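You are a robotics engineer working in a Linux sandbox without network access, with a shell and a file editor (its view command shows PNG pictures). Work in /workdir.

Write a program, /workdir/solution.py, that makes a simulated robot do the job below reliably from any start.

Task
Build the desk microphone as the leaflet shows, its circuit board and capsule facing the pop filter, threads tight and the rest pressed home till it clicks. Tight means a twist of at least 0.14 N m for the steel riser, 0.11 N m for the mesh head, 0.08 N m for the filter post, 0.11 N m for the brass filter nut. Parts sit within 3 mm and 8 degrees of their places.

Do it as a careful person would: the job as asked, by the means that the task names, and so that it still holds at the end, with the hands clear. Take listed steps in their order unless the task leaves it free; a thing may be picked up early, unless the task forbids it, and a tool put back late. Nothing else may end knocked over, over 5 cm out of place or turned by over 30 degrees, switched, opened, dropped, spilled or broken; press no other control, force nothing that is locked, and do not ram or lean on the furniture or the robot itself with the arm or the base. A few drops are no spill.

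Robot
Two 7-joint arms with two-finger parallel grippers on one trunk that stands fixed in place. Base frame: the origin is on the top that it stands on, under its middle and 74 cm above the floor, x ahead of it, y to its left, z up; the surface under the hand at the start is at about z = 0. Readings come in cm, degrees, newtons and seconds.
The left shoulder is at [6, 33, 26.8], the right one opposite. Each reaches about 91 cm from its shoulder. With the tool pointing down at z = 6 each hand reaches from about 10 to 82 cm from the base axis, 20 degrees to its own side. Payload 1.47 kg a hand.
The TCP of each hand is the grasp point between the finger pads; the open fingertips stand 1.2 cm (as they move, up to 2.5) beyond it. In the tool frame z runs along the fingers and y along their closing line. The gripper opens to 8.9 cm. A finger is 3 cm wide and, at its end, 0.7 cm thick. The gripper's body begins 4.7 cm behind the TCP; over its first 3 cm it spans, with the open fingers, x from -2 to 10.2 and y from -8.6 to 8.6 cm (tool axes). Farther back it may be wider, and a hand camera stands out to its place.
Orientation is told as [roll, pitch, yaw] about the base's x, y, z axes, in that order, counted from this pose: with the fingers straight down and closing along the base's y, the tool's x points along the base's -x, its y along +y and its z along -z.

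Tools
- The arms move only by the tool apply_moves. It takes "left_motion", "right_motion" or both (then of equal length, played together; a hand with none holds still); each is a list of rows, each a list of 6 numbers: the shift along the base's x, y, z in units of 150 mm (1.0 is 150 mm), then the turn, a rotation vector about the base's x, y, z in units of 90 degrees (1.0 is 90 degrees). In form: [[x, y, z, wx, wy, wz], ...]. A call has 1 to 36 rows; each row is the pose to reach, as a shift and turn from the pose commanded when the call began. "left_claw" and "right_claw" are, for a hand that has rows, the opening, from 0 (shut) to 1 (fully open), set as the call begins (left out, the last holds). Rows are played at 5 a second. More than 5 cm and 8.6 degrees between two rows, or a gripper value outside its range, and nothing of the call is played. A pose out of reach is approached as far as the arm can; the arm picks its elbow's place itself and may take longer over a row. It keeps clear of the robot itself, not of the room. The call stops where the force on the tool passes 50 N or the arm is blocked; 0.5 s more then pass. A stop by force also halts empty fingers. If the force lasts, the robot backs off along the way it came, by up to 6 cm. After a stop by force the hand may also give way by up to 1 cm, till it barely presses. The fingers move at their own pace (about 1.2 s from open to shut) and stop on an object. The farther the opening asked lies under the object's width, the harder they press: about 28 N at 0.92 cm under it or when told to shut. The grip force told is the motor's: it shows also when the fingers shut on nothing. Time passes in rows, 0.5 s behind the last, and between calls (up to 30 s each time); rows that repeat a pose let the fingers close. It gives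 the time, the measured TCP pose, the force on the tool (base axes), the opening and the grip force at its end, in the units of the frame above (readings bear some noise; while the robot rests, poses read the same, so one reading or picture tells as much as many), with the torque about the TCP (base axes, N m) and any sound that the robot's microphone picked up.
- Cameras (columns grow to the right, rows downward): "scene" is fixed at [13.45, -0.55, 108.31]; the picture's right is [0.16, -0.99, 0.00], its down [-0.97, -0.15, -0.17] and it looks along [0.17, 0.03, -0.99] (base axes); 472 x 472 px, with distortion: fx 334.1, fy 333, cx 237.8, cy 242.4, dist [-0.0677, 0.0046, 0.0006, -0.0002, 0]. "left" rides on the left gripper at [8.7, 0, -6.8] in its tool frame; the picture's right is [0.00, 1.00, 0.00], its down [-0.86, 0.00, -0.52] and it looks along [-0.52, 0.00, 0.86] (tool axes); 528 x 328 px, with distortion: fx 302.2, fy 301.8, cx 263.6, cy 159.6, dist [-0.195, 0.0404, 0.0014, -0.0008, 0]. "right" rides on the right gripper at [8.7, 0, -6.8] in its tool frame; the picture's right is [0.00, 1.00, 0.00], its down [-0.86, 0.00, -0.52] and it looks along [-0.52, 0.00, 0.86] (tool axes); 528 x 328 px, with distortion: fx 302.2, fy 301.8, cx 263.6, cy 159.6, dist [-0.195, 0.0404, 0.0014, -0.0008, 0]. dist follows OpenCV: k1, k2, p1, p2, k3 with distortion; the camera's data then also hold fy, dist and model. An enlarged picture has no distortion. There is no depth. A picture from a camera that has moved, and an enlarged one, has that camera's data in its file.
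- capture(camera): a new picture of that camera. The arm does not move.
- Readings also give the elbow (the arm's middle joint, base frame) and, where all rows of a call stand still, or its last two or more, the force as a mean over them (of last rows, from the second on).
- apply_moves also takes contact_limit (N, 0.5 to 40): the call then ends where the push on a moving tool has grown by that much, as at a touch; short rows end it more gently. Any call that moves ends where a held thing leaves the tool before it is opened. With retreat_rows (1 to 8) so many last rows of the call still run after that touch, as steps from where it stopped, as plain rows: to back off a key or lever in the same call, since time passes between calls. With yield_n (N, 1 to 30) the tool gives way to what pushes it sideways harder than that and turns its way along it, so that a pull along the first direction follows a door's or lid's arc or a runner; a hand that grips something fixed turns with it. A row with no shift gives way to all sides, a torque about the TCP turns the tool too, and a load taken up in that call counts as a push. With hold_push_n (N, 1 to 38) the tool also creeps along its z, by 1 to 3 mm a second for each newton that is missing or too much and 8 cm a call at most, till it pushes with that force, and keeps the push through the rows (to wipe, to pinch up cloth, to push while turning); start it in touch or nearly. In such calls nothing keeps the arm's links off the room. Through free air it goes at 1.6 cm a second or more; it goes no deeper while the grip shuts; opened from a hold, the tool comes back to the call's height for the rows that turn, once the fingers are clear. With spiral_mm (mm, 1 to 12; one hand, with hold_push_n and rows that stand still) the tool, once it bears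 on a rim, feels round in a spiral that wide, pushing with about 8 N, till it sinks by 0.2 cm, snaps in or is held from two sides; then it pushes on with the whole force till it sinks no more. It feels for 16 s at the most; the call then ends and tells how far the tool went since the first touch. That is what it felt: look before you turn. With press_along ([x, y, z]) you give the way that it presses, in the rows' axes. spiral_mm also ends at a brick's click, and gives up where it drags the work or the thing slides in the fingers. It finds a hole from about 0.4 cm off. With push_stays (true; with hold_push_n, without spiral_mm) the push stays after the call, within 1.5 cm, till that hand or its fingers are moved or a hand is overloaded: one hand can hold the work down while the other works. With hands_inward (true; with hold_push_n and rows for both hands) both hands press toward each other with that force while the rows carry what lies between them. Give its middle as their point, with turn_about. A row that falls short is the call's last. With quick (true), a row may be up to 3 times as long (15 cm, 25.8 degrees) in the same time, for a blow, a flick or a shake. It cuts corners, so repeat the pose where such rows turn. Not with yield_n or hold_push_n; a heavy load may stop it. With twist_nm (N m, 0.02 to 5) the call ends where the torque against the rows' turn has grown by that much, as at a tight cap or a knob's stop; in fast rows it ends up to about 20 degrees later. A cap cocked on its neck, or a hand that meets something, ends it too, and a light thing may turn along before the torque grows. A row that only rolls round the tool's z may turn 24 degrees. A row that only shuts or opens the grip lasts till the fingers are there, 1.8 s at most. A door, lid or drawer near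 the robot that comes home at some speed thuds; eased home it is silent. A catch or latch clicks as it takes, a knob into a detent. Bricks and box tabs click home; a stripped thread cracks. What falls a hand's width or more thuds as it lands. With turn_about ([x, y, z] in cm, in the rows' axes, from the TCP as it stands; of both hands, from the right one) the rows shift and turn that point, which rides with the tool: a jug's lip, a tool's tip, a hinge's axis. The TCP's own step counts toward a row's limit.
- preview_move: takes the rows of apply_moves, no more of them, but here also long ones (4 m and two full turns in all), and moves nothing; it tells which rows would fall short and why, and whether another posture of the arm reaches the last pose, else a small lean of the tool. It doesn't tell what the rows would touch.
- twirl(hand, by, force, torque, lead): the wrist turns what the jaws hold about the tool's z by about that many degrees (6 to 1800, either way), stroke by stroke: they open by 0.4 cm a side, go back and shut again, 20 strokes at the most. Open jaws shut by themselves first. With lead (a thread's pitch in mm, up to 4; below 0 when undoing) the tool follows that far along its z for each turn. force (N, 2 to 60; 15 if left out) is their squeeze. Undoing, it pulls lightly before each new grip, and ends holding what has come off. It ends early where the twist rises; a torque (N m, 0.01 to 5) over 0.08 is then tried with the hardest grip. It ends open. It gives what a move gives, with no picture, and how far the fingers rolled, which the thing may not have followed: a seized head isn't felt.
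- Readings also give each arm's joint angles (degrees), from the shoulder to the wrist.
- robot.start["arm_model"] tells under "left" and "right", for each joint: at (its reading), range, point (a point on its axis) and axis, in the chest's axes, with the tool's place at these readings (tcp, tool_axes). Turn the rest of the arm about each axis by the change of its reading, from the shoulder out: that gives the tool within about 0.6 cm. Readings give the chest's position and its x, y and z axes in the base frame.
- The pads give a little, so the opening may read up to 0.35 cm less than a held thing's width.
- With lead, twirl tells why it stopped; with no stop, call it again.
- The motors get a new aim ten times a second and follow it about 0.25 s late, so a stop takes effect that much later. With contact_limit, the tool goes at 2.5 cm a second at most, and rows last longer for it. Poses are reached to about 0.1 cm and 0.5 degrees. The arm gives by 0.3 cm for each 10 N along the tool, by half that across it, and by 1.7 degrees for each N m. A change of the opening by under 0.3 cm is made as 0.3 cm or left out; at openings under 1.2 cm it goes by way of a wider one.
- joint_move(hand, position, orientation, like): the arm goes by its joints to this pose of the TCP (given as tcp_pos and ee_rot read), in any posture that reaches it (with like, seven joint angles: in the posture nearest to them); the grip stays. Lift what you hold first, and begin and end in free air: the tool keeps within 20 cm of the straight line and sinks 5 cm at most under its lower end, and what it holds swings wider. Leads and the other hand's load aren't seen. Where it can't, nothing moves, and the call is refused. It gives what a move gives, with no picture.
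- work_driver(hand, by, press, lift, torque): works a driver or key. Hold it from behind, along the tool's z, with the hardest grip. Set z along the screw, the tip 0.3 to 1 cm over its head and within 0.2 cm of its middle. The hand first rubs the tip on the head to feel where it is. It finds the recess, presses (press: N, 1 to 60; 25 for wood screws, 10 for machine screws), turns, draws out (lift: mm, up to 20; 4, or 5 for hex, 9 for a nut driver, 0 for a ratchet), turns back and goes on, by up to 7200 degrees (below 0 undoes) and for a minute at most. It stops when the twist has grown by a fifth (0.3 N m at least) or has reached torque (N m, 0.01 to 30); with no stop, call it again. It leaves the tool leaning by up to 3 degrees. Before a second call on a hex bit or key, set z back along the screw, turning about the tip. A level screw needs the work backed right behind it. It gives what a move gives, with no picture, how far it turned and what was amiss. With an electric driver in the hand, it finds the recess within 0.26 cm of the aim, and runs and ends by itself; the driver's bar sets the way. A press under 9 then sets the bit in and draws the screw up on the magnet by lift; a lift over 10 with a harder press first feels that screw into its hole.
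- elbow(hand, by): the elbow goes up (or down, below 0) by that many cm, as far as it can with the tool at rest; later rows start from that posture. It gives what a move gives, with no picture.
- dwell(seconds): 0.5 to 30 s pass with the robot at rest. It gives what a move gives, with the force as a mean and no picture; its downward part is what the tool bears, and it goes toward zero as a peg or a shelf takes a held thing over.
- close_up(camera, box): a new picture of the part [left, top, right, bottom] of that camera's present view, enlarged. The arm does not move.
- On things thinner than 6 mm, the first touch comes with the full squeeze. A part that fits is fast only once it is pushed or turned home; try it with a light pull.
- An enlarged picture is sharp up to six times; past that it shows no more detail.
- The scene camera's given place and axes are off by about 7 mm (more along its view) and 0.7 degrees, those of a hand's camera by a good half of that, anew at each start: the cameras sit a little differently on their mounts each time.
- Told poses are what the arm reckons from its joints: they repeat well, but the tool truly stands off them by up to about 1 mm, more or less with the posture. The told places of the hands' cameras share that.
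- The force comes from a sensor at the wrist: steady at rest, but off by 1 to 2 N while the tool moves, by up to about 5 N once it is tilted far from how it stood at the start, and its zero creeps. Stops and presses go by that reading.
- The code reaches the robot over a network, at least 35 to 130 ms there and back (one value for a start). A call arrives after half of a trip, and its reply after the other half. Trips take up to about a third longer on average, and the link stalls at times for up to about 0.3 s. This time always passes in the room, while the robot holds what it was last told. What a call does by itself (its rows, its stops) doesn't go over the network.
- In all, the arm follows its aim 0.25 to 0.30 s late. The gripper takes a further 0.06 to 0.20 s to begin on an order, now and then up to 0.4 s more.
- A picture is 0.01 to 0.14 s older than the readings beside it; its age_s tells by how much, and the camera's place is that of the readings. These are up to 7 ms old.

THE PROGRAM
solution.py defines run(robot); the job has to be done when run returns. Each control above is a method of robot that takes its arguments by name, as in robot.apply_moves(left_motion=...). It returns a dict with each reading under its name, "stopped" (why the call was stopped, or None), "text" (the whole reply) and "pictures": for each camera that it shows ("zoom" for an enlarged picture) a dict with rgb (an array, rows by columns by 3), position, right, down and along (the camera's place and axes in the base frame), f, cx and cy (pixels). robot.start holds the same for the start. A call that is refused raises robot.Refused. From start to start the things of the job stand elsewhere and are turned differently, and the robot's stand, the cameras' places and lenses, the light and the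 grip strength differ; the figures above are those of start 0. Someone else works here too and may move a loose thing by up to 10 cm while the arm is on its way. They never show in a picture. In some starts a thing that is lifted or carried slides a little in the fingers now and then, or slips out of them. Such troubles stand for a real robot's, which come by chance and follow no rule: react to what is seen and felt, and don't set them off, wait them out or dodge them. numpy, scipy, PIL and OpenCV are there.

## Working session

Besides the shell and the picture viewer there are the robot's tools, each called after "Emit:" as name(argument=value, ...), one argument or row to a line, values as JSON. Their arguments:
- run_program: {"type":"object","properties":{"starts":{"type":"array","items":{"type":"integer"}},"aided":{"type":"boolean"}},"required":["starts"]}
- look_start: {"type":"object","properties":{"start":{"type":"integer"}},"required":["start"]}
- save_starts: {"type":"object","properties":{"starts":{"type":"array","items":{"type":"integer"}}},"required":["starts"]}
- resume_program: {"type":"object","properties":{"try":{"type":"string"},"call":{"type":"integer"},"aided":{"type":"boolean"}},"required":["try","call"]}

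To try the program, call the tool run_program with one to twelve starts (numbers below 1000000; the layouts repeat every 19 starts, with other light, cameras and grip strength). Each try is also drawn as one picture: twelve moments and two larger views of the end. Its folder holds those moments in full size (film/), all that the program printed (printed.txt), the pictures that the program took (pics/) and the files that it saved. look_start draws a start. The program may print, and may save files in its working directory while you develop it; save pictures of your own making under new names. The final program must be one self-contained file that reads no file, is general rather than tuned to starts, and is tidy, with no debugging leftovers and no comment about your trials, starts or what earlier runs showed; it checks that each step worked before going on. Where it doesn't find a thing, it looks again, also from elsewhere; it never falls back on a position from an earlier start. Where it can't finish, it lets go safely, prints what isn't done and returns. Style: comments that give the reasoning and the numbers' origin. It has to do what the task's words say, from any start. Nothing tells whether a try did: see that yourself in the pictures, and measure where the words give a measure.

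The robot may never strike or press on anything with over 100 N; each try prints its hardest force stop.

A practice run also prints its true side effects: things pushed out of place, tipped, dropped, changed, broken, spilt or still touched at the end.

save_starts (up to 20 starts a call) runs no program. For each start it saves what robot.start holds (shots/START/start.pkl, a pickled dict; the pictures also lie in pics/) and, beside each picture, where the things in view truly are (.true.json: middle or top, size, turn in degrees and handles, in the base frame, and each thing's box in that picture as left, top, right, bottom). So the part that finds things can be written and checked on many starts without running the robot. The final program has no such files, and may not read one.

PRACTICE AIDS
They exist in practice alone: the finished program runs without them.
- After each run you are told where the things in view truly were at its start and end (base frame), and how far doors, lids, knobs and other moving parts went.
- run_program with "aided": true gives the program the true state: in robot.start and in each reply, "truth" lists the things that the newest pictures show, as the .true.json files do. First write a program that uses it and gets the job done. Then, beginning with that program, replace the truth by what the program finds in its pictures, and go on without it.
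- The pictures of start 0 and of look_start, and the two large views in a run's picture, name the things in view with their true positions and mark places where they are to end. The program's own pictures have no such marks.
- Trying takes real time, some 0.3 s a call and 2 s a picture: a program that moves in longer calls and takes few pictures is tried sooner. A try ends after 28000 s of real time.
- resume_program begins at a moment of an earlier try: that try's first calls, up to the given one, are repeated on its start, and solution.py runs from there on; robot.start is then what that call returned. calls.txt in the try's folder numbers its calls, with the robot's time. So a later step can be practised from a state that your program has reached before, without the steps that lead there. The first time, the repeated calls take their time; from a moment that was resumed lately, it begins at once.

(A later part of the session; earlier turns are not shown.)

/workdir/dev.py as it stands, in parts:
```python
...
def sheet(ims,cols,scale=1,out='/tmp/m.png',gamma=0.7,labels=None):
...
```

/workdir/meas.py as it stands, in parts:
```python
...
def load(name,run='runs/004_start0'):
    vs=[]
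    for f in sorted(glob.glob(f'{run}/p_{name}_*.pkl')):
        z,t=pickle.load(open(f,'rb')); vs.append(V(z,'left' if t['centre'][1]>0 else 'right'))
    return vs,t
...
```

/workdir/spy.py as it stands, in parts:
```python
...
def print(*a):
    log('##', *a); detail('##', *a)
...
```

```bash
cd /workdir && ls runs | tail -5 && cut -c1-170 runs/031_start5/log.txt | head -150
```

```text
028_start9
029_start9
030_start9
031_start0
031_start5
[12 18s]    calibrate left True [ 0.07 -0.04 -0.15] [-0.22 -0.25 -0.33] [-0.1  -0.06]
[14 18s]    identify [ 57. -17.] filter 1.42 [-0.    0.02 -0.07] tilt 0.1/0 yaw 0.3
[15 18s]    identify [ 57. -29.] head 1.10 [ 0.04  0.11 -0.04] tilt 90.0/90
[16 18s]    identify [ 45. -28.] capsule 1.33 [0.05 0.06 0.01] tilt 99.0/99
[17 18s]    identify [34. 31.] mount 1.34 [-0.02  0.   -0.08] tilt 0.0/0
[18 18s]    identify [34. 21.] None
[19 18s]    identify [ 29. -37.] deck 1.40 [-0.02 -0.02 -0.05] tilt 0.1/0
[20 18s]    identify [ 45. -16.] frame 1.18 [-0.01  0.05 -0.05] tilt 90.0/90
[21 18s]    identify [ 47. -28.] post 1.19 [0.07 0.07 0.03] tilt 0.1/0
[24 31s]    identify [35. -1.] foot 1.37 [ 0.06 -0.3  -0.13] tilt 0.1/0 yaw 0.3
[25 31s]    identify [48. -2.] ring 1.48 [ 0.03 -0.06 -0.05] tilt 0.0/0
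[26 31s]    identify [21.  1.] sleeve 1.63 [ 0.06 -0.09 -0.09] tilt 0.1/0
[27 31s]    identify [34. 20.] board 1.23 [ 0.04 -0.01 -0.01] tilt 0.2/0 yaw 0.3
[30 39s]    identify [ 29. -15.] riser 1.09 [-0.11  0.39 -0.04] tilt 90.0/90
[31 39s]    identify [ 30. -25.] nut 1.44 [-0.16  0.45 -0.04] tilt 0.1/0
[32 39s]    identify [47. 69.] None
[42 56s]    calibrate right True [-0.15 -0.09 -0.71] [ 0.04 -0.23 -0.31] [-0.08 -0.06]
[44 56s]    identify [ 70. -53.] None
[48 63s] TAKE riser left next_grips at [ 28.3 -14.2   3. ] yaw -26 lean 35 w 2.20/4.00
[55 76s]    identify [ 30. -15.] riser 1.00 [-0.02  0.12 -0.02] tilt 90.0/90
[56 76s]    inspect 0.84 [0.08 0.1  0.03] tilt 90.0/90
[59 84s]    taken w 2.2 [ 0.05  0.03 -0.03] tilt 90.0/90
[66 102s]    put down ['[-0.1  0.   0. ] tilt 0.0/0[ 20. -15.   3.]']
[66 102s] TAKE riser left shifting_grips at [ 20.  -15.    3.4] yaw -256 lean 0 w 2.19/3.99
[71 112s] ## Setback: something has been moved.
[75 121s]    identify [ 45. -15.] frame 1.06 [-0.18  0.2  -0.06] tilt 90.0/90
[75 121s] TAKE riser left next_grips at [ 20. -15.   4.] yaw -256 lean 0 w 2.20/4.00
[82 136s]    inspect 1.17 [-0.08  0.11  0.02] tilt 0.0/0
[85 142s]    taken w 2.16 [-0.14  0.01 -0.  ] tilt 0.0/0
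[88 148s]    foot 0.68 [-0.19 -0.1   0.12] tilt 0.2/0 yaw 0.3
[89 148s]    held 0.57 [ 0.04 -0.13  0.03] tilt 0.3/0 -> [-0.02 -0.13  0.06] tilt 0.3/0
[90 148s]    target 0.66 [-0.14 -0.06  0.25]
[96 157s]    inserted in 5 calls; z -0.25 [-0.08 -0.02  0.05] tilt 0.3/0
[141 287s] ## riser turned 1071 twist 0.0
[142 289s]    BUILT riser [-0.17 -0.02 -0.25] tilt 0.2/0
[142 289s] TAKE board left shifting_grips at [34.1 21.   2.6] yaw -152 lean 0 w 1.58/3.38
[150 304s] ## Setback: the board isn't where it was.
[155 315s]    identify [34. 21.] board 1.07 [-0.16  0.23 -0.  ] tilt 0.1/0 yaw -0.2
[155 315s] TAKE board left shifting_grips at [33.9 21.2  2.6] yaw 28 lean 0 w 1.58/3.38
[157 330s] ## Setback: the left arm can't take the board that way.
[157 330s] TAKE board right shifting_grips at [33.9 21.2  2.6] yaw -152 lean 0 w 1.58/3.38
[164 355s] ## Setback: the board isn't where it was.
[169 368s]    identify [34. 21.] board 1.08 [-0.17  0.24 -0.  ] tilt 0.1/0 yaw -0.3
[169 368s] TAKE mount left next_grips at [33.8 31.   2.4] yaw -190 lean 0 w 5.76/7.56
[175 377s]    inspect 1.41 [-0.08 -0.02  0.06] tilt 0.0/0
[177 384s]    MOVES mount [33.8, 31.0, 1.3] -> [43.3, 28.0, 1.3] tilt 0 take
[180 389s] ## Setback: the jaws missed the mount.
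[180 389s] TAKE mount left next_grips at [33.7 31.   2.4] yaw -160 lean 0 w 5.76/7.56
[185 394s] ## Setback: something has been moved.
[188 399s]    identify [43. 28.] mount 1.34 [-0.16  0.26 -0.07] tilt 0.1/0
[188 399s] TAKE mount left next_grips at [43.1 28.3  2.4] yaw 70 lean 0 w 5.76/7.56
[194 407s]    inspect 1.39 [-0.05  0.1   0.07] tilt 0.0/0
[197 417s]    taken w 5.8 [ 0.02  0.09 -0.01] tilt 0.1/0
[200 422s]    foot 0.68 [-0.01  0.06  0.11] tilt 0.3/0 yaw 0.0
[201 422s]    held 0.55 [ 0.11  0.02 -0.01] tilt 0.4/0 -> [0.13 0.02 0.03] tilt 0.7/0
[202 422s]    target 0.37 [-0.07  0.04  0.23]
[212 438s]    inserted in 9 calls; z -0.02 [0.08 0.01 0.02] tilt 0.8/0
[224 457s]    STOP stopped in row 4 (left hand): the held thing left the tool; the commanded pose is now the measured one build_in/press
[224 457s] ## Setback: the left arm didn't get to where it was sent.
[224 457s] TAKE frame right next_grips at [ 44.4 -15.4   3. ] yaw -72 lean 24 w 3.89/5.69
[233 474s]    identify [ 45. -16.] frame 1.04 [-0.13  0.1  -0.1 ] tilt 90.0/90
[234 474s]    inspect 1.01 [ 0.13 -0.1   0.1 ] tilt 90.0/90
[237 484s]    taken w 3.88 [ 0.16 -0.07  0.01] tilt 89.9/90
[245 504s]    put down ['[-0.1  0.1  0. ] tilt 0.0/0 yaw -0.4[20. -9.  3.]']
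[245 504s] TAKE frame left next_grips at [20.  -9.   5.5] yaw -213 lean 0 w 3.20/5.00
[252 517s]    identify [1. 0.] None
[255 522s]    inspect 1.25 [-0.08 -0.   -0.03] tilt 0.1/0 yaw 0.4
[258 529s]    taken w 3.2 [-0.12 -0.02 -0.02] tilt 0.1/0 yaw 0.4
[261 535s]    foot 0.56 [ 0.05 -0.05  0.1 ] tilt 0.2/0 yaw 0.5
[262 535s]    held 0.61 [ 0.02 -0.04 -0.02] tilt 0.1/0 yaw 0.2 -> [ 0.12 -0.04  0.06] tilt 0.1/0 yaw 0.2
[263 535s]    target 0.50 [-0.01 -0.05  0.22]
[269 545s]    inserted in 5 calls; z 0.02 [ 0.02 -0.01 -0.  ] tilt 0.2/0 yaw -0.4
[281 564s] ## frame snap True
[281 564s]    BUILT frame [-0.12  0.13 -0.26] tilt 0.2/0 yaw -0.5
[281 564s] TAKE board right next_grips at [33.9 21.2  2.7] yaw 28 lean 0 w 1.60/3.40
[286 577s] ## Setback: the right arm can't take the board that way.
[286 577s] TAKE board left shifting_grips at [33.6 21.1  3.1] yaw 28 lean 35 w 1.58/3.38
[294 592s]    inspect 1.27 [-0.03  0.07  0.  ] tilt 0.1/0 yaw -0.0
[297 599s]    taken w 1.59 [-0.02  0.09  0.  ] tilt 0.1/0 yaw -0.0
[305 617s]    put down ['[-0.1  0.1  0. ] tilt 0.1/0 yaw -0.0[35. 21.  2.]']
[305 617s] TAKE board left next_grips at [35.  21.   2.7] yaw -132 lean 0 w 1.60/3.40
[309 626s] ## Setback: the left arm can't take the board that way.
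[309 626s] TAKE board left next_grips at [35.  21.   2.7] yaw 48 lean 0 w 1.60/3.40
[315 633s]    inspect 1.29 [-0.01  0.11  0.  ] tilt 0.1/0 yaw 0.2
[318 640s]    taken w 1.59 [ 0.    0.11 -0.04] tilt 0.4/0 yaw 0.2
[321 647s]    foot 0.56 [-0.16 -0.04  0.11] tilt 0.2/0 yaw 0.1
[322 647s]    held 0.43 [-0.06 -0.07 -0.04] tilt 0.0/0 yaw 0.7 -> [-0.1  -0.07 -0.05] tilt 0.3/0 yaw 0.7
[323 647s]    target 0.57 [-0.11 -0.01  0.22]
[329 662s]    inserted in 5 calls; z 0.04 [-0.13  0.   -0.01] tilt 0.4/1 yaw 0.6
[331 664s]    BUILT board [-0.1   0.01 -0.26] tilt 0.2/0 yaw 0.1
[331 664s] TAKE sleeve right next_grips at [21.3  2.7  4.8] yaw -110 lean 0 w 4.04/5.84
[339 678s]    inspect 1.52 [-0.01 -0.08  0.13] tilt 0.0/0
[342 687s]    taken w 4.0 [ 0.03 -0.01  0.13] tilt 0.0/0
[345 692s]    foot 0.51 [-0.18 -0.06  0.11] tilt 0.2/0 yaw 0.3
[346 692s]    held 0.71 [-0.06  0.    0.1 ] tilt 0.1/0 -> [-0.14 -0.02  0.09] tilt 0.1/0
[347 692s]    target 0.50 [-0.19 -0.01  0.23]
[354 709s]    inserted in 6 calls; z -0.13 [-0.19 -0.03  0.16] tilt 0.2/0
[356 711s]    BUILT sleeve [-0.2   0.08 -0.26] tilt 0.2/0
[356 711s] TAKE post right shifting_grips at [ 47.9 -22.   11.8] yaw -170 lean 0 w 1.30/3.10
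[364 728s]    inspect 1.28 [ 0.01 -0.1  -0.05] tilt 0.2/0
[367 735s]    taken w 1.4 [ 0.02 -0.07 -0.06] tilt 0.2/0
[376 757s]    put down ['[-0.1  0.   0. ] tilt 0.2/0[26. 21.  7.]']
[376 757s] TAKE nut right shifting_grips at [ 30.  -24.3   2.6] yaw -160 lean 0 w 2.07/3.87
[384 777s]    inspect 1.41 [-0.01 -0.14 -0.03] tilt 0.0/0
[387 784s]    taken w 2.08 [-0.08 -0.05  0.  ] tilt 0.0/0
[395 802s]    put down ['[-0.1  0.   0. ] tilt 0.0/0[ 20. -15.   1.]']
[395 802s] TAKE capsule right shifting_grips at [ 42.8 -28.6   3. ] yaw -218 lean 20 w 2.74/4.54
[399 818s] ## Setback: the right arm can't take the capsule that way.
[399 818s] TAKE capsule right shifting_grips at [ 42.8 -28.6   3. ] yaw -38 lean 20 w 2.74/4.54
[405 834s]    inspect 1.38 [0.13 0.01 0.02] tilt 99.0/99
[408 842s]    taken w 2.76 [ 0.09 -0.02  0.05] tilt 99.3/99
[417 862s]    put down ['[-0.1   0.    0.04] tilt 99.0/99[20. 12.  1.]']
[417 862s] TAKE deck right shifting_grips at [ 29.7 -36.5   3. ] yaw -190 lean 35 w 3.99/5.79
[425 877s]    inspect 1.39 [-0.11 -0.05  0.14] tilt 0.0/0
[428 885s]    taken w 3.96 [-0.14 -0.05  0.08] tilt 0.1/1
[436 903s]    put down ['[-0.2  0.1  0. ] tilt 0.0/0[ 29. -21.   1.]']
[436 903s] TAKE deck left next_grips at [ 29.  -21.    3.3] yaw -250 lean 0 w 3.28/5.08
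[445 920s]    inspect 1.39 [-0.1   0.1   0.04] tilt 0.0/0
[448 926s]    taken w 3.28 [-0.07  0.01  0.02] tilt 0.0/0
[451 932s]    foot 0.52 [0.02 0.13 0.1 ] tilt 0.3/0 yaw 0.3
[452 932s]    held 0.58 [0.08 0.11 0.04] tilt 0.2/0 -> [0.02 0.1  0.05] tilt 0.7/0
[453 932s]    target 0.52 [-0.01  0.13  0.21]
[459 942s]    inserted in 5 calls; z -0.04 [-0.01  0.01  0.04] tilt 0.1/0
[471 959s] ## deck snap True
[471 959s]    BUILT deck [-0.08  0.19 -0.26] tilt 0.3/0
[471 959s] TAKE capsule left next_grips at [21.  11.7  3. ] yaw -198 lean 35 w 2.74/4.54
[479 970s]    inspect 1.43 [-0.06 -0.   -0.07] tilt 98.9/99
[482 978s]    taken w 2.76 [-0.04 -0.03 -0.05] tilt 98.9/99
[491 998s]    put down ['[-0.1   0.    0.01] tilt 0.0/0 yaw -1.2[38. 21.  2.]']
[491 998s] TAKE capsule left next_grips at [38.  21.   3.8] yaw -188 lean 0 w 0.90/2.70
[499 1009s]    inspect 1.26 [-0.06  0.02 -0.  ] tilt 0.0/0 yaw -0.1
[502 1016s]    taken w 0.88 [-0.07  0.03  0.01] tilt 0.0/0 yaw -0.1
[506 1024s]    foot 0.52 [0.06 0.09 0.11] tilt 0.3/0 yaw 0.3
[507 1024s]    held 0.36 [0.07 0.05 0.09] tilt 0.3/0 yaw -0.4 -> [0.04 0.02 0.06] tilt 0.3/0 yaw -0.4
[508 1024s]    target 0.51 [0.04 0.08 0.22]
[514 1034s]    inserted in 5 calls; z -0.02 [0.02 0.07 0.01] tilt 0.4/0 yaw 0.0
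[532 1061s] ## Setback: the left arm didn't get to where it was sent.
[532 1061s] TAKE ring left next_grips at [47.8 -2.3  2.4] yaw 40 lean 0 w 4.16/5.96
[540 1070s]    inspect 1.56 [0.08 0.08 0.05] tilt 0.0/0
[543 1077s]    taken w 4.2 [0.08 0.08 0.02] tilt 0.0/0
[546 1083s]    foot 0.55 [ 0.11 -0.01  0.11] tilt 0.4/0 yaw 0.3
[547 1083s]    held 0.73 [ 0.09 -0.02  0.05] tilt 0.5/0 -> [ 0.06 -0.02  0.04] tilt 0.5/0
[548 1083s]    target 0.46 [ 0.08 -0.02  0.22]
[555 1099s]    inserted in 6 calls; z -0.03 [0.03 0.03 0.06] tilt 0.1/0
[557 1102s]    BUILT ring [-0.09  0.07 -0.25] tilt 0.4/0
[557 1102s] TAKE head right next_grips at [ 55.5 -28.7   2.9] yaw 27 lean 35 w 4.06/5.86
[566 1117s]    inspect 0.94 [0.11 0.13 0.03] tilt 89.9/90
[569 1125s]    taken w 4.08 [0.06 0.11 0.01] tilt 89.9/90
[578 1147s]    put down ['[-0.1   0.1  -0.05] tilt 0.0/0[ 32. -21.   3.]']
[578 1147s] TAKE head right next_grips at [ 32.  -21.    4.9] yaw -153 lean 0 w 4.00/5.80
```

```bash
cd /workdir && ls runs/00[1-4]_start0 | head -80; ls *.png 2>/dev/null
```

```text
runs/002_start0:
calls.txt
film
film.png
pics
printed.txt
solution.py

runs/003_start0:
calls.txt
film
film.png
pics
printed.txt
solution.py

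runs/004_start0:
calls.txt
film
film.png
p_board_0.pkl
p_board_0.png
p_board_1.pkl
p_board_1.png
p_board_2.pkl
p_board_2.png
p_board_3.pkl
p_board_3.png
p_capsule_0.pkl
p_capsule_0.png
p_capsule_1.pkl
p_capsule_1.png
p_capsule_2.pkl
p_capsule_2.png
p_capsule_3.pkl
p_capsule_3.png
p_deck_0.pkl
p_deck_0.png
p_deck_1.pkl
p_deck_1.png
p_deck_2.pkl
p_deck_2.png
p_filter_0.pkl
p_filter_0.png
p_filter_1.pkl
p_filter_1.png
p_filter_2.pkl
p_filter_2.png
p_filter_3.pkl
p_filter_3.png
p_foot_0.pkl
p_foot_0.png
p_foot_1.pkl
p_foot_1.png
p_foot_2.pkl
p_foot_2.png
p_foot_3.pkl
p_foot_3.png
p_frame_0.pkl
p_frame_0.png
p_frame_1.pkl
p_frame_1.png
p_frame_2.pkl
p_frame_2.png
p_frame_3.pkl
p_frame_3.png
p_head_0.pkl
p_head_0.png
p_head_1.pkl
p_head_1.png
p_head_2.pkl
p_head_2.png
p_head_3.pkl
p_head_3.png
p_mount_0.pkl
p_mount_0.png
p_mount_1.pkl
p_mount_1.png
p_mount_2.pkl
p_mount_2.png
```

```bash
cd /workdir && ls runs/004_start0 | tail -50 | tr '\n' ' '; ls runs/00[1-3]_start0/pics; ls runs/001* 2>/dev/null; python3 -c "
from dev import *
ims=[np.array(Image.open(f'runs/004_start0/p_board_{k}.png').convert('RGB')) for k in range(4)]
sheet(ims,2,1.0)"; cat start0/pics/000_scene.true.json 2>/dev/null | head -0; python3 - <<'E'
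import json,glob
for f in glob.glob('/workdir/shots/0/pics/*scene*.true.json'):
    for t in json.load(open(f)) if isinstance(json.load(open(f)),list) else json.load(open(f))['things']: print(t)
E
```

```text
p_head_1.png p_head_2.pkl p_head_2.png p_head_3.pkl p_head_3.png p_mount_0.pkl p_mount_0.png p_mount_1.pkl p_mount_1.png p_mount_2.pkl p_mount_2.png p_mount_3.pkl p_mount_3.png p_nut_0.pkl p_nut_0.png p_nut_1.pkl p_nut_1.png p_nut_2.pkl p_nut_2.png p_nut_3.pkl p_nut_3.png p_post_0.pkl p_post_0.png p_post_1.pkl p_post_1.png p_post_2.pkl p_post_2.png p_ring_0.pkl p_ring_0.png p_ring_1.pkl p_ring_1.png p_riser_0.pkl p_riser_0.png p_riser_1.pkl p_riser_1.png p_riser_2.pkl p_riser_2.png p_riser_3.pkl p_riser_3.png p_sleeve_0.pkl p_sleeve_0.png p_sleeve_1.pkl p_sleeve_1.png p_sleeve_2.pkl p_sleeve_2.png p_sleeve_3.pkl p_sleeve_3.png pics printed.txt solution.py runs/002_start0/pics:
000_left.json
000_left.png
000_right.json
000_right.png
000_scene.json
000_scene.png
001_zoom.json
001_zoom.png
004_scene.json
004_scene.png
005_zoom.json
005_zoom.png
006_zoom.json
006_zoom.png
007_zoom.json
007_zoom.png
008_zoom.json
008_zoom.png
009_zoom.json
009_zoom.png

runs/003_start0/pics:
000_left.json
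000_left.png
000_right.json
000_right.png
000_scene.json
000_scene.png
002_left.json
002_left.png
003_zoom.json
003_zoom.png
004_zoom.json
004_zoom.png
005_zoom.json
005_zoom.png
006_zoom.json
006_zoom.png
007_zoom.json
007_zoom.png
008_zoom.json
008_zoom.png
009_zoom.json
009_zoom.png
010_zoom.json
010_zoom.png
011_zoom.json
011_zoom.png
{'name': 'cast microphone foot', 'centre': [40.1, 6.7, 1.4], 'size': [16.2, 13.0, 2.7], 'yaw': 8.0, 'tilt': 0, 'foot_top_z': [0.0, 2.7], 'box': [215, 194, 254, 242]}
{'name': 'circuit board', 'centre': [22.9, 11.4, 2.0], 'size': [1.6, 2.6, 4.0], 'yaw': -117.0, 'tilt': 0, 'foot_top_z': [0.0, 4.0], 'box': [208, 263, 214, 271]}
{'name': 'blue body sleeve', 'centre': [34.0, 32.1, 2.5], 'size': [4.1, 4.1, 5.0], 'yaw': -63.0, 'tilt': 0, 'foot_top_z': [0.0, 5.0], 'box': [145, 215, 160, 231]}
{'name': 'red trim ring', 'centre': [11.4, -12.9, 0.3], 'size': [4.2, 4.2, 0.6], 'yaw': 95.0, 'tilt': 0, 'foot_top_z': [0.0, 0.6], 'box': [274, 309, 288, 323]}
{'name': 'pop filter', 'centre': [39.6, -26.0, 3.9], 'size': [2.2, 10.0, 7.8], 'yaw': 148.0, 'tilt': 0, 'foot_top_z': [0.0, 7.8], 'box': [322, 223, 347, 248]}
{'name': 'steel riser', 'centre': [20.9, 6.2, 1.1], 'size': [2.2, 2.2, 5.0], 'yaw': 6.0, 'tilt': 90, 'foot_top_z': [0.0, 2.2], 'box': [222, 268, 230, 284]}
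{'name': 'shock mount', 'centre': [35.5, 41.6, 1.3], 'size': [5.8, 5.8, 2.5], 'yaw': 99.0, 'tilt': 0, 'foot_top_z': [0.0, 2.5], 'box': [119, 211, 138, 225]}
{'name': 'microphone frame', 'centre': [18.6, -2.4, 2.0], 'size': [3.9, 3.9, 6.6], 'yaw': 58.0, 'tilt': 90, 'foot_top_z': [0.0, 3.9], 'box': [240, 277, 264, 299]}
{'name': 'copper capsule deck', 'centre': [27.2, -18.5, 1.4], 'size': [4.0, 4.0, 2.8], 'yaw': -92.0, 'tilt': 0, 'foot_top_z': [0.0, 2.8], 'box': [299, 263, 312, 275]}
{'name': 'gold capsule', 'centre': [52.7, -20.6, 0.7], 'size': [1.8, 2.8, 3.8], 'yaw': -24.0, 'tilt': 99, 'foot_top_z': [-0.5, 1.9]}
{'name': 'mesh head', 'centre': [49.5, -9.1, 2.1], 'size': [4.1, 4.1, 5.5], 'yaw': 176.0, 'tilt': 90, 'foot_top_z': [0.0, 4.1], 'box': [279, 187, 294, 207]}
{'name': 'filter post', 'centre': [57.5, -6.2, 7.2], 'size': [2.8, 2.7, 14.4], 'yaw': -81.0, 'tilt': 0, 'foot_top_z': [0.0, 14.4], 'box': [276, 157, 287, 179]}
{'name': 'brass filter nut', 'centre': [35.0, -5.5, 0.7], 'size': [2.1, 2.1, 1.4], 'yaw': -67.0, 'tilt': 0, 'foot_top_z': [0.0, 1.4], 'box': [265, 235, 273, 242]}
{'name': 'leaflet', 'centre': [65.6, 23.6, 13.3], 'size': [42.0, 19.3, 26.5], 'yaw': -84.0, 'tilt': 0, 'foot_top_z': [0.0, 26.5], 'box': [110, 75, 264, 170]}
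{'name': 'solder station heat knob', 'centre': [63.0, -49.1, 2.8], 'handles': [[62.8, -49.1, 2.8]], 'moves': 'turns', 'axis': [0.98, -0.17, 0.0], 'pivot': [63.8, -49.3, 2.8], 'now': 0.0, 'shut_open': [0.0, 270.0]}
```

View /tmp/m.png

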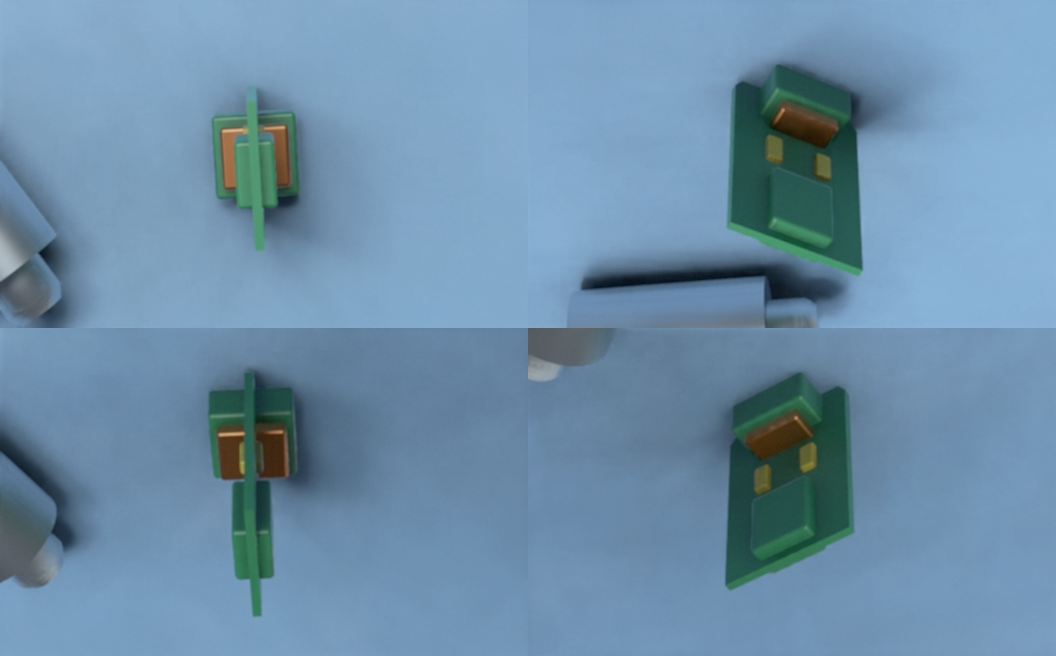

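```bash
cd /workdir && python3 -c "
from dev import *
fs=sorted(glob.glob('runs/003_start0/pics/0*_zoom.png'))
ims=[np.array(Image.open(f).convert('RGB')) for f in fs]
print([i.shape for i in ims])
sheet(ims,3,1.0,gamma=0.9)"
```

```text
[(328, 528, 3), (328, 528, 3), (328, 528, 3), (328, 528, 3), (328, 528, 3), (328, 528, 3), (328, 528, 3), (328, 528, 3), (328, 528, 3)]
```

View /tmp/m.png

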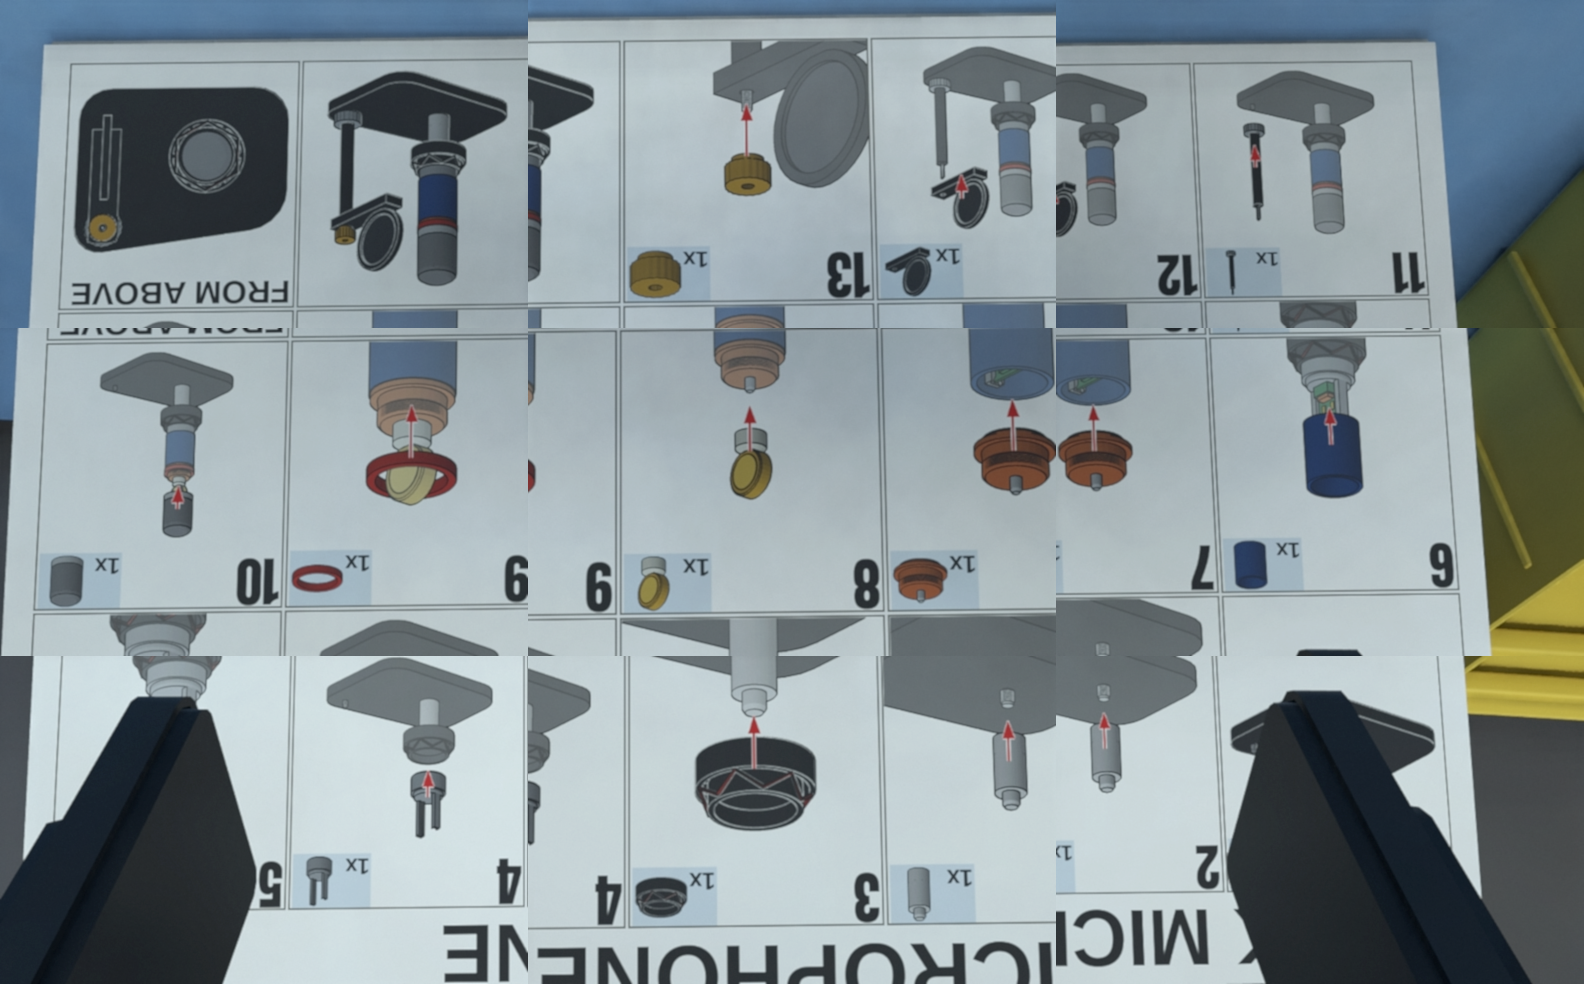

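```bash
cd /workdir && grep -n -E "tighten" runs/031_start5/detail.txt | cut -c1-230 | sed -e 's/stopped in row/row/' | head -50; grep -E "run_down" runs/031_start5/detail.txt | cut -c1-220 | sed -n '1,8p;24,32p'
```

```text
78:[127 268s] tighten a l 5 {} [33.73  0.69  5.52] [  -0.1    0.2 -127.4] F [0.1 0.  0. ] tz 0.01 w 3.2 | [33.7, 0.7, 4.1] 129.0 0 
79:[128 269s] tighten a l 1 {'left_claw': 0.0} [33.7   0.71  5.52] [  -0.2    0.2 -127.4] F [-0.8  1.   0.5] tz 0.01 w 2.16 | [33.7, 0.7, 4.1] 129.0 0 
80:[129 272s] tighten a l 35 {'twist_nm': 0.19} [33.69  0.73  5.52] [  -0.1    0.  -137.2] F [-0.1  0.   0. ] tz -0.05 w 2.16 | [33.7, 0.7, 4.1] 120.0 0 row 8 (left hand): the torque grew by the amount asked; the
81:[130 273s] tighten d l 0 {'seconds': 0.6} [33.69  0.73  5.52] [  -0.1    0.1 -137.1] F [0.1 0.1 0.2] tz -0.06 w 2.16 | [33.7, 0.7, 4.1] 120.0 0 
82:[131 275s] tighten a l 1 {'left_claw': 0.36} [33.69  0.73  5.51] [  -0.1    0.1 -137.1] F [0.  0.1 0. ] tz 0.02 w 3.2 | [33.7, 0.7, 4.1] 120.0 0 
83:[132 276s] tighten a l 5 {} [33.65  0.7   5.59] [  -0.1    0.  -127.2] F [0.3 0.2 0.2] tz 0.02 w 3.2 | [33.7, 0.7, 4.1] 120.0 0 
84:[133 278s] tighten a l 1 {'left_claw': 0.0} [33.67  0.69  5.59] [  -0.1    0.  -127.3] F [ 0.9 -0.3  0.2] tz 0.02 w 2.2 | [33.7, 0.7, 4.1] 120.0 0 
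85:[134 279s] tighten a l 35 {'twist_nm': 0.19} [33.67  0.69  5.59] [  -0.1    0.  -129.2] F [0.5 0.3 0.3] tz -0.15 w 2.2 | [33.7, 0.7, 4.1] 118.0 0 row 3 (left hand): the torque grew by the amount asked; the
86:[135 280s] tighten d l 0 {'seconds': 0.6} [33.67  0.69  5.59] [  -0.1    0.  -129.1] F [0.3 0.3 0.3] tz -0.18 w 2.2 | [33.7, 0.7, 4.1] 118.0 0 
87:[136 281s] tighten a l 1 {'left_claw': 0.36} [33.66  0.69  5.58] [  -0.1    0.  -129.1] F [0.  0.2 0.2] tz 0.02 w 3.2 | [33.7, 0.7, 4.1] 118.0 0 
88:[137 282s] tighten a l 4 {} [33.66  0.69  5.58] [  -0.1    0.  -127.1] F [ 0.1  0.1 -0.1] tz 0.01 w 3.2 | [33.7, 0.7, 4.1] 118.0 0 
89:[138 284s] tighten a l 1 {'left_claw': 0.0} [33.67  0.68  5.58] [  -0.1    0.  -127.1] F [ 0.3 -0.2  0. ] tz 0.01 w 2.2 | [33.7, 0.7, 4.1] 118.0 0 
90:[139 285s] tighten a l 35 {'twist_nm': 0.19} [33.67  0.68  5.58] [  -0.1    0.  -128.3] F [0.5 0.2 0.2] tz -0.16 w 2.2 | [33.7, 0.7, 4.1] 117.0 0 row 3 (left hand): the torque grew by the amount asked; the
91:[140 286s] tighten d l 0 {'seconds': 0.6} [33.67  0.68  5.58] [  -0.1    0.  -128.3] F [0.4 0.3 0.2] tz -0.18 w 2.2 | [33.7, 0.7, 4.1] 117.0 0 
92:[141 287s] tighten a l 1 {'left_claw': 0.36} [33.67  0.68  5.57] [  -0.1    0.  -127.8] F [ 0.2  0.  -0.1] tz 0.02 w 3.2 | [33.7, 0.7, 4.1] 117.0 0 
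469:[631 1287s] tighten a r 6 {} [33.71  0.67 20.06] [   0.     0.1 -148.1] F [ 0.  -0.1  0.6] tz 0.01 w 5.08 | [33.8, 0.7, 17.9] 115.0 0 
470:[632 1289s] tighten a r 1 {'right_claw': 0.0} [33.7   0.69 20.07] [   0.1    0.1 -148.1] F [-0.1  0.2  0.8] tz 0.02 w 4.08 | [33.8, 0.7, 17.9] 115.0 0 
471:[633 1291s] tighten a r 35 {'twist_nm': 0.15} [33.69  0.7  20.07] [   0.2    0.1 -152.9] F [0.  0.  0.7] tz 0.01 w 4.08 | [33.8, 0.7, 17.9] 110.0 0 row 4 (right hand): the torque grew by the amount asked; th
472:[634 1292s] tighten d r 0 {'seconds': 0.6} [33.69  0.7  20.07] [   0.2    0.1 -152.9] F [0.  0.  0.6] tz 0.0 w 4.08 | [33.8, 0.7, 17.9] 110.0 0 
473:[635 1293s] tighten a r 1 {'right_claw': 0.57} [33.69  0.7  20.06] [   0.2    0.1 -152.9] F [0.  0.  0.6] tz 0.01 w 5.08 | [33.8, 0.7, 17.9] 110.0 0 
474:[636 1295s] tighten a r 4 {} [33.69  0.7  20.06] [   0.2    0.1 -148.4] F [0.1 0.  0.5] tz 0.01 w 5.08 | [33.8, 0.7, 17.9] 110.0 0 
475:[637 1297s] tighten a r 1 {'right_claw': 0.0} [33.69  0.7  20.07] [   0.2    0.1 -148.4] F [0.  0.1 0.8] tz 0.01 w 4.0 | [33.8, 0.7, 17.9] 110.0 0 
476:[638 1298s] tighten a r 35 {'twist_nm': 0.15} [33.69  0.71 20.07] [   0.2    0.1 -149.4] F [0.2 0.2 0.7] tz -0.09 w 4.0 | [33.8, 0.7, 17.9] 109.0 0 row 3 (right hand): the torque grew by the amount asked; th
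477:[639 1299s] tighten d r 0 {'seconds': 0.6} [33.69  0.71 20.07] [   0.2    0.1 -149.3] F [0.2 0.2 0.6] tz -0.08 w 4.0 | [33.8, 0.7, 17.9] 109.0 0 
478:[640 1300s] tighten a r 1 {'right_claw': 0.57} [33.69  0.71 20.06] [   0.2    0.1 -149.3] F [ 0.3 -0.1  0.5] tz 0.01 w 5.04 | [33.8, 0.7, 17.9] 109.0 0 
479:[641 1302s] tighten a r 4 {} [33.69  0.71 20.06] [   0.2    0.1 -148.3] F [0.  0.1 0.5] tz 0.01 w 5.04 | [33.8, 0.7, 17.9] 109.0 0 
480:[642 1304s] tighten a r 1 {'right_claw': 0.0} [33.69  0.71 20.07] [   0.2    0.1 -148.3] F [0.  0.2 0.7] tz 0.0 w 4.04 | [33.8, 0.7, 17.9] 109.0 0 
481:[643 1305s] tighten a r 35 {'twist_nm': 0.15} [33.69  0.71 20.07] [   0.2    0.1 -149.5] F [0.  0.  0.8] tz -0.1 w 4.04 | [33.8, 0.7, 17.9] 108.0 0 row 3 (right hand): the torque grew by the amount asked; th
482:[644 1306s] tighten d r 0 {'seconds': 0.6} [33.69  0.71 20.07] [   0.2    0.2 -149.5] F [0.2 0.  0.7] tz -0.1 w 4.04 | [33.8, 0.7, 17.9] 108.0 0 
483:[645 1307s] tighten a r 1 {'right_claw': 0.57} [33.69  0.71 20.06] [   0.2    0.2 -149.5] F [ 0.2 -0.1  0.6] tz 0.01 w 5.04 | [33.8, 0.7, 17.9] 108.0 0 
530:[699 1445s] tighten a r 5 {} [39.78 -6.82 14.05] [  -0.1   -0.2 -158.3] F [ 0.4 -0.3  0.5] tz 0.0 w 2.4 | [39.7, -6.8, 8.8] 25.0 0 
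531:[700 1447s] tighten a r 1 {'right_claw': 0.0} [39.77 -6.82 14.05] [  -0.1   -0.2 -158.4] F [ 0.3 -0.1  0.4] tz 0.01 w 1.4 | [39.7, -6.8, 8.8] 25.0 0 
532:[701 1452s] tighten a r 35 {'twist_nm': 0.15} [39.76 -6.82 14.05] [   0.    -0.2 -176. ] F [ 0.2 -0.2  0.6] tz -0.04 w 1.36 | [39.7, -6.8, 8.8] 14.0 0 row 13 (right hand): the torque grew by the amount asked; t
533:[702 1454s] tighten d r 0 {'seconds': 0.6} [39.76 -6.82 14.05] [   0.    -0.2 -175.9] F [ 0.2 -0.2  0.5] tz -0.05 w 1.36 | [39.7, -6.8, 8.8] 14.0 0 
534:[703 1455s] tighten a r 1 {'right_claw': 0.27} [39.76 -6.82 14.04] [   0.    -0.2 -175.9] F [ 0.3 -0.2  0.5] tz 0.01 w 2.4 | [39.7, -6.8, 8.8] 14.0 0 
535:[704 1457s] tighten a r 6 {} [39.77 -6.83 14.04] [   0.    -0.2 -158.2] F [ 0.2 -0.3  0.5] tz 0.01 w 2.4 | [39.7, -6.8, 8.8] 14.0 0 
536:[705 1458s] tighten a r 1 {'right_claw': 0.0} [39.77 -6.82 14.04] [   0.    -0.2 -158.2] F [-0.1  0.1  0.6] tz -0.02 w 1.4 | [39.7, -6.8, 8.8] 14.0 0 
537:[706 1459s] tighten a r 35 {'twist_nm': 0.15} [39.77 -6.81 14.04] [   0.    -0.2 -160.2] F [ 0.1 -0.2  0.6] tz -0.09 w 1.4 | [39.7, -6.8, 8.8] 11.0 0 row 3 (right hand): the torque grew by the amount asked; th
538:[707 1460s] tighten d r 0 {'seconds': 0.6} [39.77 -6.81 14.04] [   0.    -0.2 -160.2] F [ 0.3 -0.1  0.6] tz -0.1 w 1.4 | [39.7, -6.8, 8.8] 11.0 0 
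539:[708 1461s] tighten a r 1 {'right_claw': 0.27} [39.77 -6.81 14.03] [   0.    -0.2 -160.2] F [ 0.2 -0.3  0.6] tz 0.02 w 2.4 | [39.7, -6.8, 8.8] 11.0 0 
540:[709 1463s] tighten a r 4 {} [39.77 -6.81 14.03] [   0.    -0.1 -158.4] F [ 0.  -0.3  0.4] tz 0.01 w 2.4 | [39.7, -6.8, 8.8] 11.0 0 
541:[710 1464s] tighten a r 1 {'right_claw': 0.0} [39.77 -6.81 14.03] [   0.    -0.1 -158. ] F [0.1 0.  0.5] tz 0.01 w 1.36 | [39.7, -6.8, 8.8] 11.0 0 
542:[711 1466s] tighten a r 35 {'twist_nm': 0.15} [39.77 -6.81 14.03] [   0.    -0.1 -159.9] F [ 0.  -0.3  0.4] tz -0.02 w 1.36 | [39.7, -6.8, 8.8] 9.0 0 row 3 (right hand): the torque grew by the amount asked; th
543:[712 1467s] tighten d r 0 {'seconds': 0.6} [39.77 -6.81 14.03] [   0.    -0.1 -159.9] F [ 0.  -0.4  0.4] tz -0.04 w 1.36 | [39.7, -6.8, 8.8] 9.0 0 
544:[713 1468s] tighten a r 1 {'right_claw': 0.27} [39.77 -6.81 14.03] [   0.    -0.2 -159.9] F [ 0.2 -0.5  0.3] tz 0.01 w 2.4 | [39.7, -6.8, 8.8] 9.0 0 
[97 164s] run_down a l 20 {'hold_push_n': 3, 'twist_nm': 0.05} [33.73  0.79  5.93] [ 0.2 -0.2 82.6] F [0.7 4.  3.1] tz 0.02 w 2.16 | [33.7, 0.8, 4.5] -42.0 0 
[98 166s] run_down a l 1 {'left_claw': 0.36} [33.73  0.8   5.93] [ 0.2 -0.2 82.5] F [ 0.2 -0.2 -0.1] tz 0.0 w 3.2 | [33.7, 0.8, 4.5] -42.0 0 
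[99 171s] run_down a l 22 {} [33.59  0.57  6.13] [   0.    -0.1 -127.2] F [0.2 0.  0. ] tz 0.0 w 3.2 | [33.7, 0.8, 4.5] -42.0 0 
[100 172s] run_down a l 1 {'left_claw': 0.0} [33.58  0.58  6.13] [  -0.1   -0.1 -127.2] F [0.  0.4 0.1] tz 0.0 w 2.2 | [33.7, 0.8, 4.5] -42.0 0 
[101 180s] run_down a l 20 {'hold_push_n': 3, 'twist_nm': 0.05} [33.76  1.    6.07] [ 0.  -0.3 82.7] F [0.8 3.8 3. ] tz 0.02 w 2.2 | [33.7, 0.8, 4.4] 168.0 0 
[102 182s] run_down a l 1 {'left_claw': 0.36} [33.76  1.    6.06] [ 0.  -0.2 82.6] F [ 0.1 -0.2 -0.2] tz 0.0 w 3.2 | [33.7, 0.8, 4.4] 168.0 0 
[103 187s] run_down a l 22 {} [33.6   0.55  5.92] [   0.1    0.  -127.4] F [ 0.   0.1 -0.2] tz 0.0 w 3.2 | [33.7, 0.8, 4.4] 168.0 0 
[104 188s] run_down a l 1 {'left_claw': 0.0} [33.58  0.57  5.91] [   0.     0.  -127.4] F [-0.6  0.4  0. ] tz 0.0 w 2.2 | [33.7, 0.8, 4.4] 168.0 0 
[120 250s] run_down a l 1 {'left_claw': 0.0} [33.72  0.73  5.67] [   0.     0.  -127.5] F [-0.8  0.4  0.3] tz 0.02 w 2.16 | [33.7, 0.8, 4.2] -72.0 0 
[121 256s] run_down a l 20 {'hold_push_n': 3, 'twist_nm': 0.05} [33.74  0.78  5.63] [ 0.  -0.2 82.6] F [1.2 2.3 0.4] tz 0.02 w 2.16 | [33.7, 0.8, 4.1] 138.0 0 
[122 257s] run_down a l 1 {'left_claw': 0.36} [33.66  0.6   5.56] [ 0.  -0.2 82.6] F [ 0.1  0.2 -0.1] tz 0.01 w 3.2 | [33.7, 0.7, 4.1] 139.0 0 
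[123 262s] run_down a l 22 {} [33.6   0.68  5.54] [  -0.2    0.3 -127.5] F [ 0.  -0.1 -0.1] tz 0.01 w 3.2 | [33.7, 0.7, 4.1] 139.0 0 
[124 264s] run_down a l 1 {'left_claw': 0.0} [33.65  0.65  5.55] [  -0.1    0.2 -127.5] F [ 1.8 -1.1 -0.2] tz 0.01 w 2.2 | [33.7, 0.7, 4.1] 138.0 0 
[125 265s] run_down a l 20 {'hold_push_n': 3, 'twist_nm': 0.05} [33.63  0.66  5.55] [  -0.1    0.2 -136.6] F [ 1.  -0.6  0.5] tz -0.09 w 2.2 | [33.7, 0.8, 4.1] 129.0 0 stopped in row 3 (left hand): the torque grew by the
[126 266s] run_down a l 1 {'left_claw': 0.36} [33.63  0.66  5.54] [  -0.1    0.2 -136.6] F [0.1 0.1 0. ] tz 0.01 w 3.2 | [33.7, 0.7, 4.1] 129.0 0 
[601 1191s] run_down a r 20 {'hold_push_n': 3, 'twist_nm': 0.05} [33.7   0.7  20.31] [ 0.1 -0.4 61.6] F [1.1 1.5 1.6] tz 0.01 w 4.04 | [33.7, 0.7, 18.2] -41.0 0 
[602 1192s] run_down a r 1 {'right_claw': 0.57} [33.66  0.62 20.2 ] [ 0.1 -0.2 61.5] F [-0.1 -0.1  0.6] tz 0.01 w 5.04 | [33.8, 0.7, 18.2] -41.0 0 
```

```bash
cd /workdir && grep -E " press " runs/031_start5/detail.txt | cut -c1-200 | sed -n '1,13p;36,56p'; tail -22 runs/031_start5/log.txt | cut -c1-150
```

```text
[215 442s] press a l 1 {'left_claw': 0.44} [33.73  0.85 11.22] [ -0.2  -1.2 -18.6] F [0.2 0.  0.1] tz 0.0 w 3.88 | [33.8, 0.8, 7.0] -15.0 0 
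[216 444s] press a l 4 {} [33.88  0.76 11.33] [ -0.3  -0.1 -18.5] F [ 0.2  0.2 -0.1] tz 0.01 w 3.88 | [33.8, 0.8, 7.0] -15.0 0 
[217 446s] press a l 11 {'contact_limit': 3} [33.89  0.75 10.66] [ -0.3  -0.1 -18.5] F [0.1 0.1 0.4] tz 0.01 w 3.88 | [33.8, 0.8, 7.0] -15.0 0 stopped in row 8 (left hand): the force on the tool chang
[218 447s] press a l 2 {} [33.89  0.75 10.66] [ -0.3  -0.1 -18.5] F [0.  0.  0.3] tz 0.01 w 3.88 | [33.8, 0.8, 7.0] -15.0 0 
[219 449s] press a l 6 {'hold_push_n': 8} [33.91  0.72 10.63] [ -0.3  -0.3 -18.6] F [-0.8  1.3  7.8] tz 0.0 w 3.92 | [33.8, 0.7, 7.0] -16.0 0 
[220 450s] press a l 2 {} [33.91  0.72 10.63] [ -0.3  -0.3 -18.6] F [-1.   1.1  7.7] tz 0.0 w 3.92 | [33.8, 0.7, 7.0] -16.0 0 
[221 452s] press a l 6 {'hold_push_n': 14} [33.92  0.68 10.6 ] [ -0.2  -0.1 -18.6] F [-4.7  3.2 14.1] tz 0.0 w 3.96 | [33.8, 0.7, 7.0] -16.0 0 
[222 453s] press a l 2 {} [33.91  0.7  10.6 ] [ -0.3  -0.3 -18.6] F [-2.3  2.  13.6] tz 0.0 w 3.96 | [33.8, 0.7, 7.0] -16.0 0 
[223 456s] press a l 6 {'hold_push_n': 20} [33.97  0.61 10.56] [  0.1  -0.2 -18.6] F [-4.4  4.  19.7] tz -0.03 w 3.6 | [33.8, 0.7, 6.9] -16.0 0  heard: snap
[224 457s] press a l 5 {} [33.76  0.78 11.43] [  0.    0.  -18.5] F [ 0.3 -0.1 -0.1] tz 0.01 w 3.92 | [33.8, 0.7, 6.9] -16.0 0 stopped in row 4 (left hand): the held thing left the tool; the comman
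[272 549s] press a l 1 {'left_claw': 0.25} [33.7   0.84 17.32] [  0.1   0.  -87.6] F [-0.1 -0.1  0. ] tz 0.01 w 2.2 | [33.7, 0.7, 10.7] 93.0 0 
[273 551s] press a l 4 {} [33.72  0.74 17.32] [  0.1   0.  -87.6] F [ 0.  -0.2 -0.1] tz 0.01 w 2.2 | [33.7, 0.7, 10.7] 93.0 0 
[274 553s] press a l 11 {'contact_limit': 3} [33.76  0.69 16.46] [  0.1   0.  -87.6] F [-0.1  0.4  0.5] tz 0.01 w 2.2 | [33.8, 0.7, 10.7] 93.0 0 stopped in row 10 (left hand): the force on the tool ch
[522 1046s] press a l 2 {} [33.97  0.71 22.25] [ 0.  -0.2  2.3] F [-0.2  0.4  8. ] tz 0.02 w 0.0 | [33.8, 0.7, 17.9] -88.0 2 
[523 1048s] press a l 6 {'hold_push_n': 14} [34.11  0.63 22.19] [-0.2 -0.4  2.3] F [ 0.2  1.  13.4] tz 0.02 w 0.0 | [33.9, 0.6, 17.9] -89.0 5 
[524 1048s] press a l 2 {} [34.11  0.63 22.19] [-0.2 -0.4  2.3] F [ 0.3  1.2 13.6] tz 0.02 w 0.0 | [33.9, 0.6, 17.9] -89.0 5 
[525 1050s] press a l 6 {'hold_push_n': 20} [34.16  0.62 22.17] [-0.4 -0.5  2.4] F [-0.7  2.3 20.2] tz 0.03 w 0.0 | [33.9, 0.6, 17.9] -90.0 6 
[526 1051s] press a l 2 {} [34.16  0.62 22.17] [-0.4 -0.5  2.4] F [-0.5  2.3 20.3] tz 0.02 w 0.0 | [33.9, 0.6, 17.9] -90.0 6 
[527 1053s] press a l 6 {'hold_push_n': 25} [34.16  0.58 22.17] [-0.4 -0.6  2.4] F [-1.3  4.4 25.3] tz 0.02 w 0.0 | [33.9, 0.6, 17.9] -90.0 6 
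[528 1054s] press a l 2 {} [34.13  0.61 22.17] [-0.5 -0.7  2.4] F [-0.5  2.6 22.7] tz 0.01 w 0.0 | [33.9, 0.6, 17.9] -90.0 6 
[529 1056s] press a l 6 {'hold_push_n': 30} [34.18  0.61 22.17] [-0.6 -0.7  2.4] F [-2.3  4.6 29.7] tz 0.02 w 0.0 | [33.9, 0.6, 17.9] -90.0 6 
[530 1057s] press a l 2 {} [34.22  0.65 22.16] [-0.7 -0.7  2.4] F [-2.   3.1 29.2] tz 0.02 w 0.0 | [33.9, 0.6, 17.9] -90.0 6 
[531 1059s] press a l 6 {'hold_push_n': 35} [34.25  0.63 22.17] [-0.8 -0.8  2.4] F [-3.5  4.7 34.3] tz 0.03 w 0.0 | [34.0, 0.6, 17.9] -90.0 6 
[532 1061s] press a l 5 {} [33.82  1.04 22.45] [0.3 0.1 2.3] F [ 0.2 -0.1 -0.3] tz 0.02 w 0.0 | [33.7, 0.7, 17.9] -87.0 0 
[569 1125s]    taken w 4.08 [0.06 0.11 0.01] tilt 89.9/90
[578 1147s]    put down ['[-0.1   0.1  -0.05] tilt 0.0/0[ 32. -21.   3.]']
[578 1147s] TAKE head right next_grips at [ 32.  -21.    4.9] yaw -153 lean 0 w 4.00/5.80
[586 1157s]    inspect 1.01 [-0.01 -0.12  0.08] tilt 0.1/0
[589 1164s]    taken w 4.04 [-0.01 -0.08  0.08] tilt 0.1/0
[592 1170s]    foot 0.55 [-0.12 -0.23  0.12] tilt 0.5/0 yaw -0.2
[593 1170s]    held 0.46 [-0.01 -0.15  0.04] tilt 0.5/1 -> [-0.01 -0.16  0.06] tilt 0.5/1
[594 1170s]    target 0.48 [-0.12 -0.21  0.22]
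[600 1184s]    inserted in 5 calls; z -0.08 [-0.08 -0.11  0.03] tilt 0.2/0
[645 1307s] ## head turned 1081 twist 0.0
[646 1308s]    BUILT head [-0.19  0.11 -0.2 ] tilt 0.5/0
[646 1308s] TAKE post right next_grips at [26.  21.  12.4] yaw -110 lean 0 w 1.35/3.15
[654 1316s]    inspect 1.26 [ 0.09 -0.1  -0.08] tilt 0.1/0
[657 1323s]    taken w 1.36 [ 0.1  -0.11 -0.1 ] tilt 0.1/0
[660 1331s]    foot 0.52 [-0.18 -0.24  0.11] tilt 0.3/0 yaw -0.4
[661 1331s]    held 0.51 [ 0.05 -0.07 -0.11] tilt 0.5/0 -> [ 0.06 -0.08 -0.12] tilt 0.9/0
[662 1331s]    target 0.48 [-0.18 -0.13  0.28]
[668 1341s]    inserted in 5 calls; z 0.11 [ 0.12 -0.1  -0.11] tilt 0.2/0
[713 1468s] ## post turned 1084 twist 0.0
[714 1470s]    BUILT post [-0.35  0.06 -0.27] tilt 0.3/0
[714 1470s] ## Not done: there is no way to take the filter.
[716 1479s] END real 1318 s cpu 146 s 133 views
```

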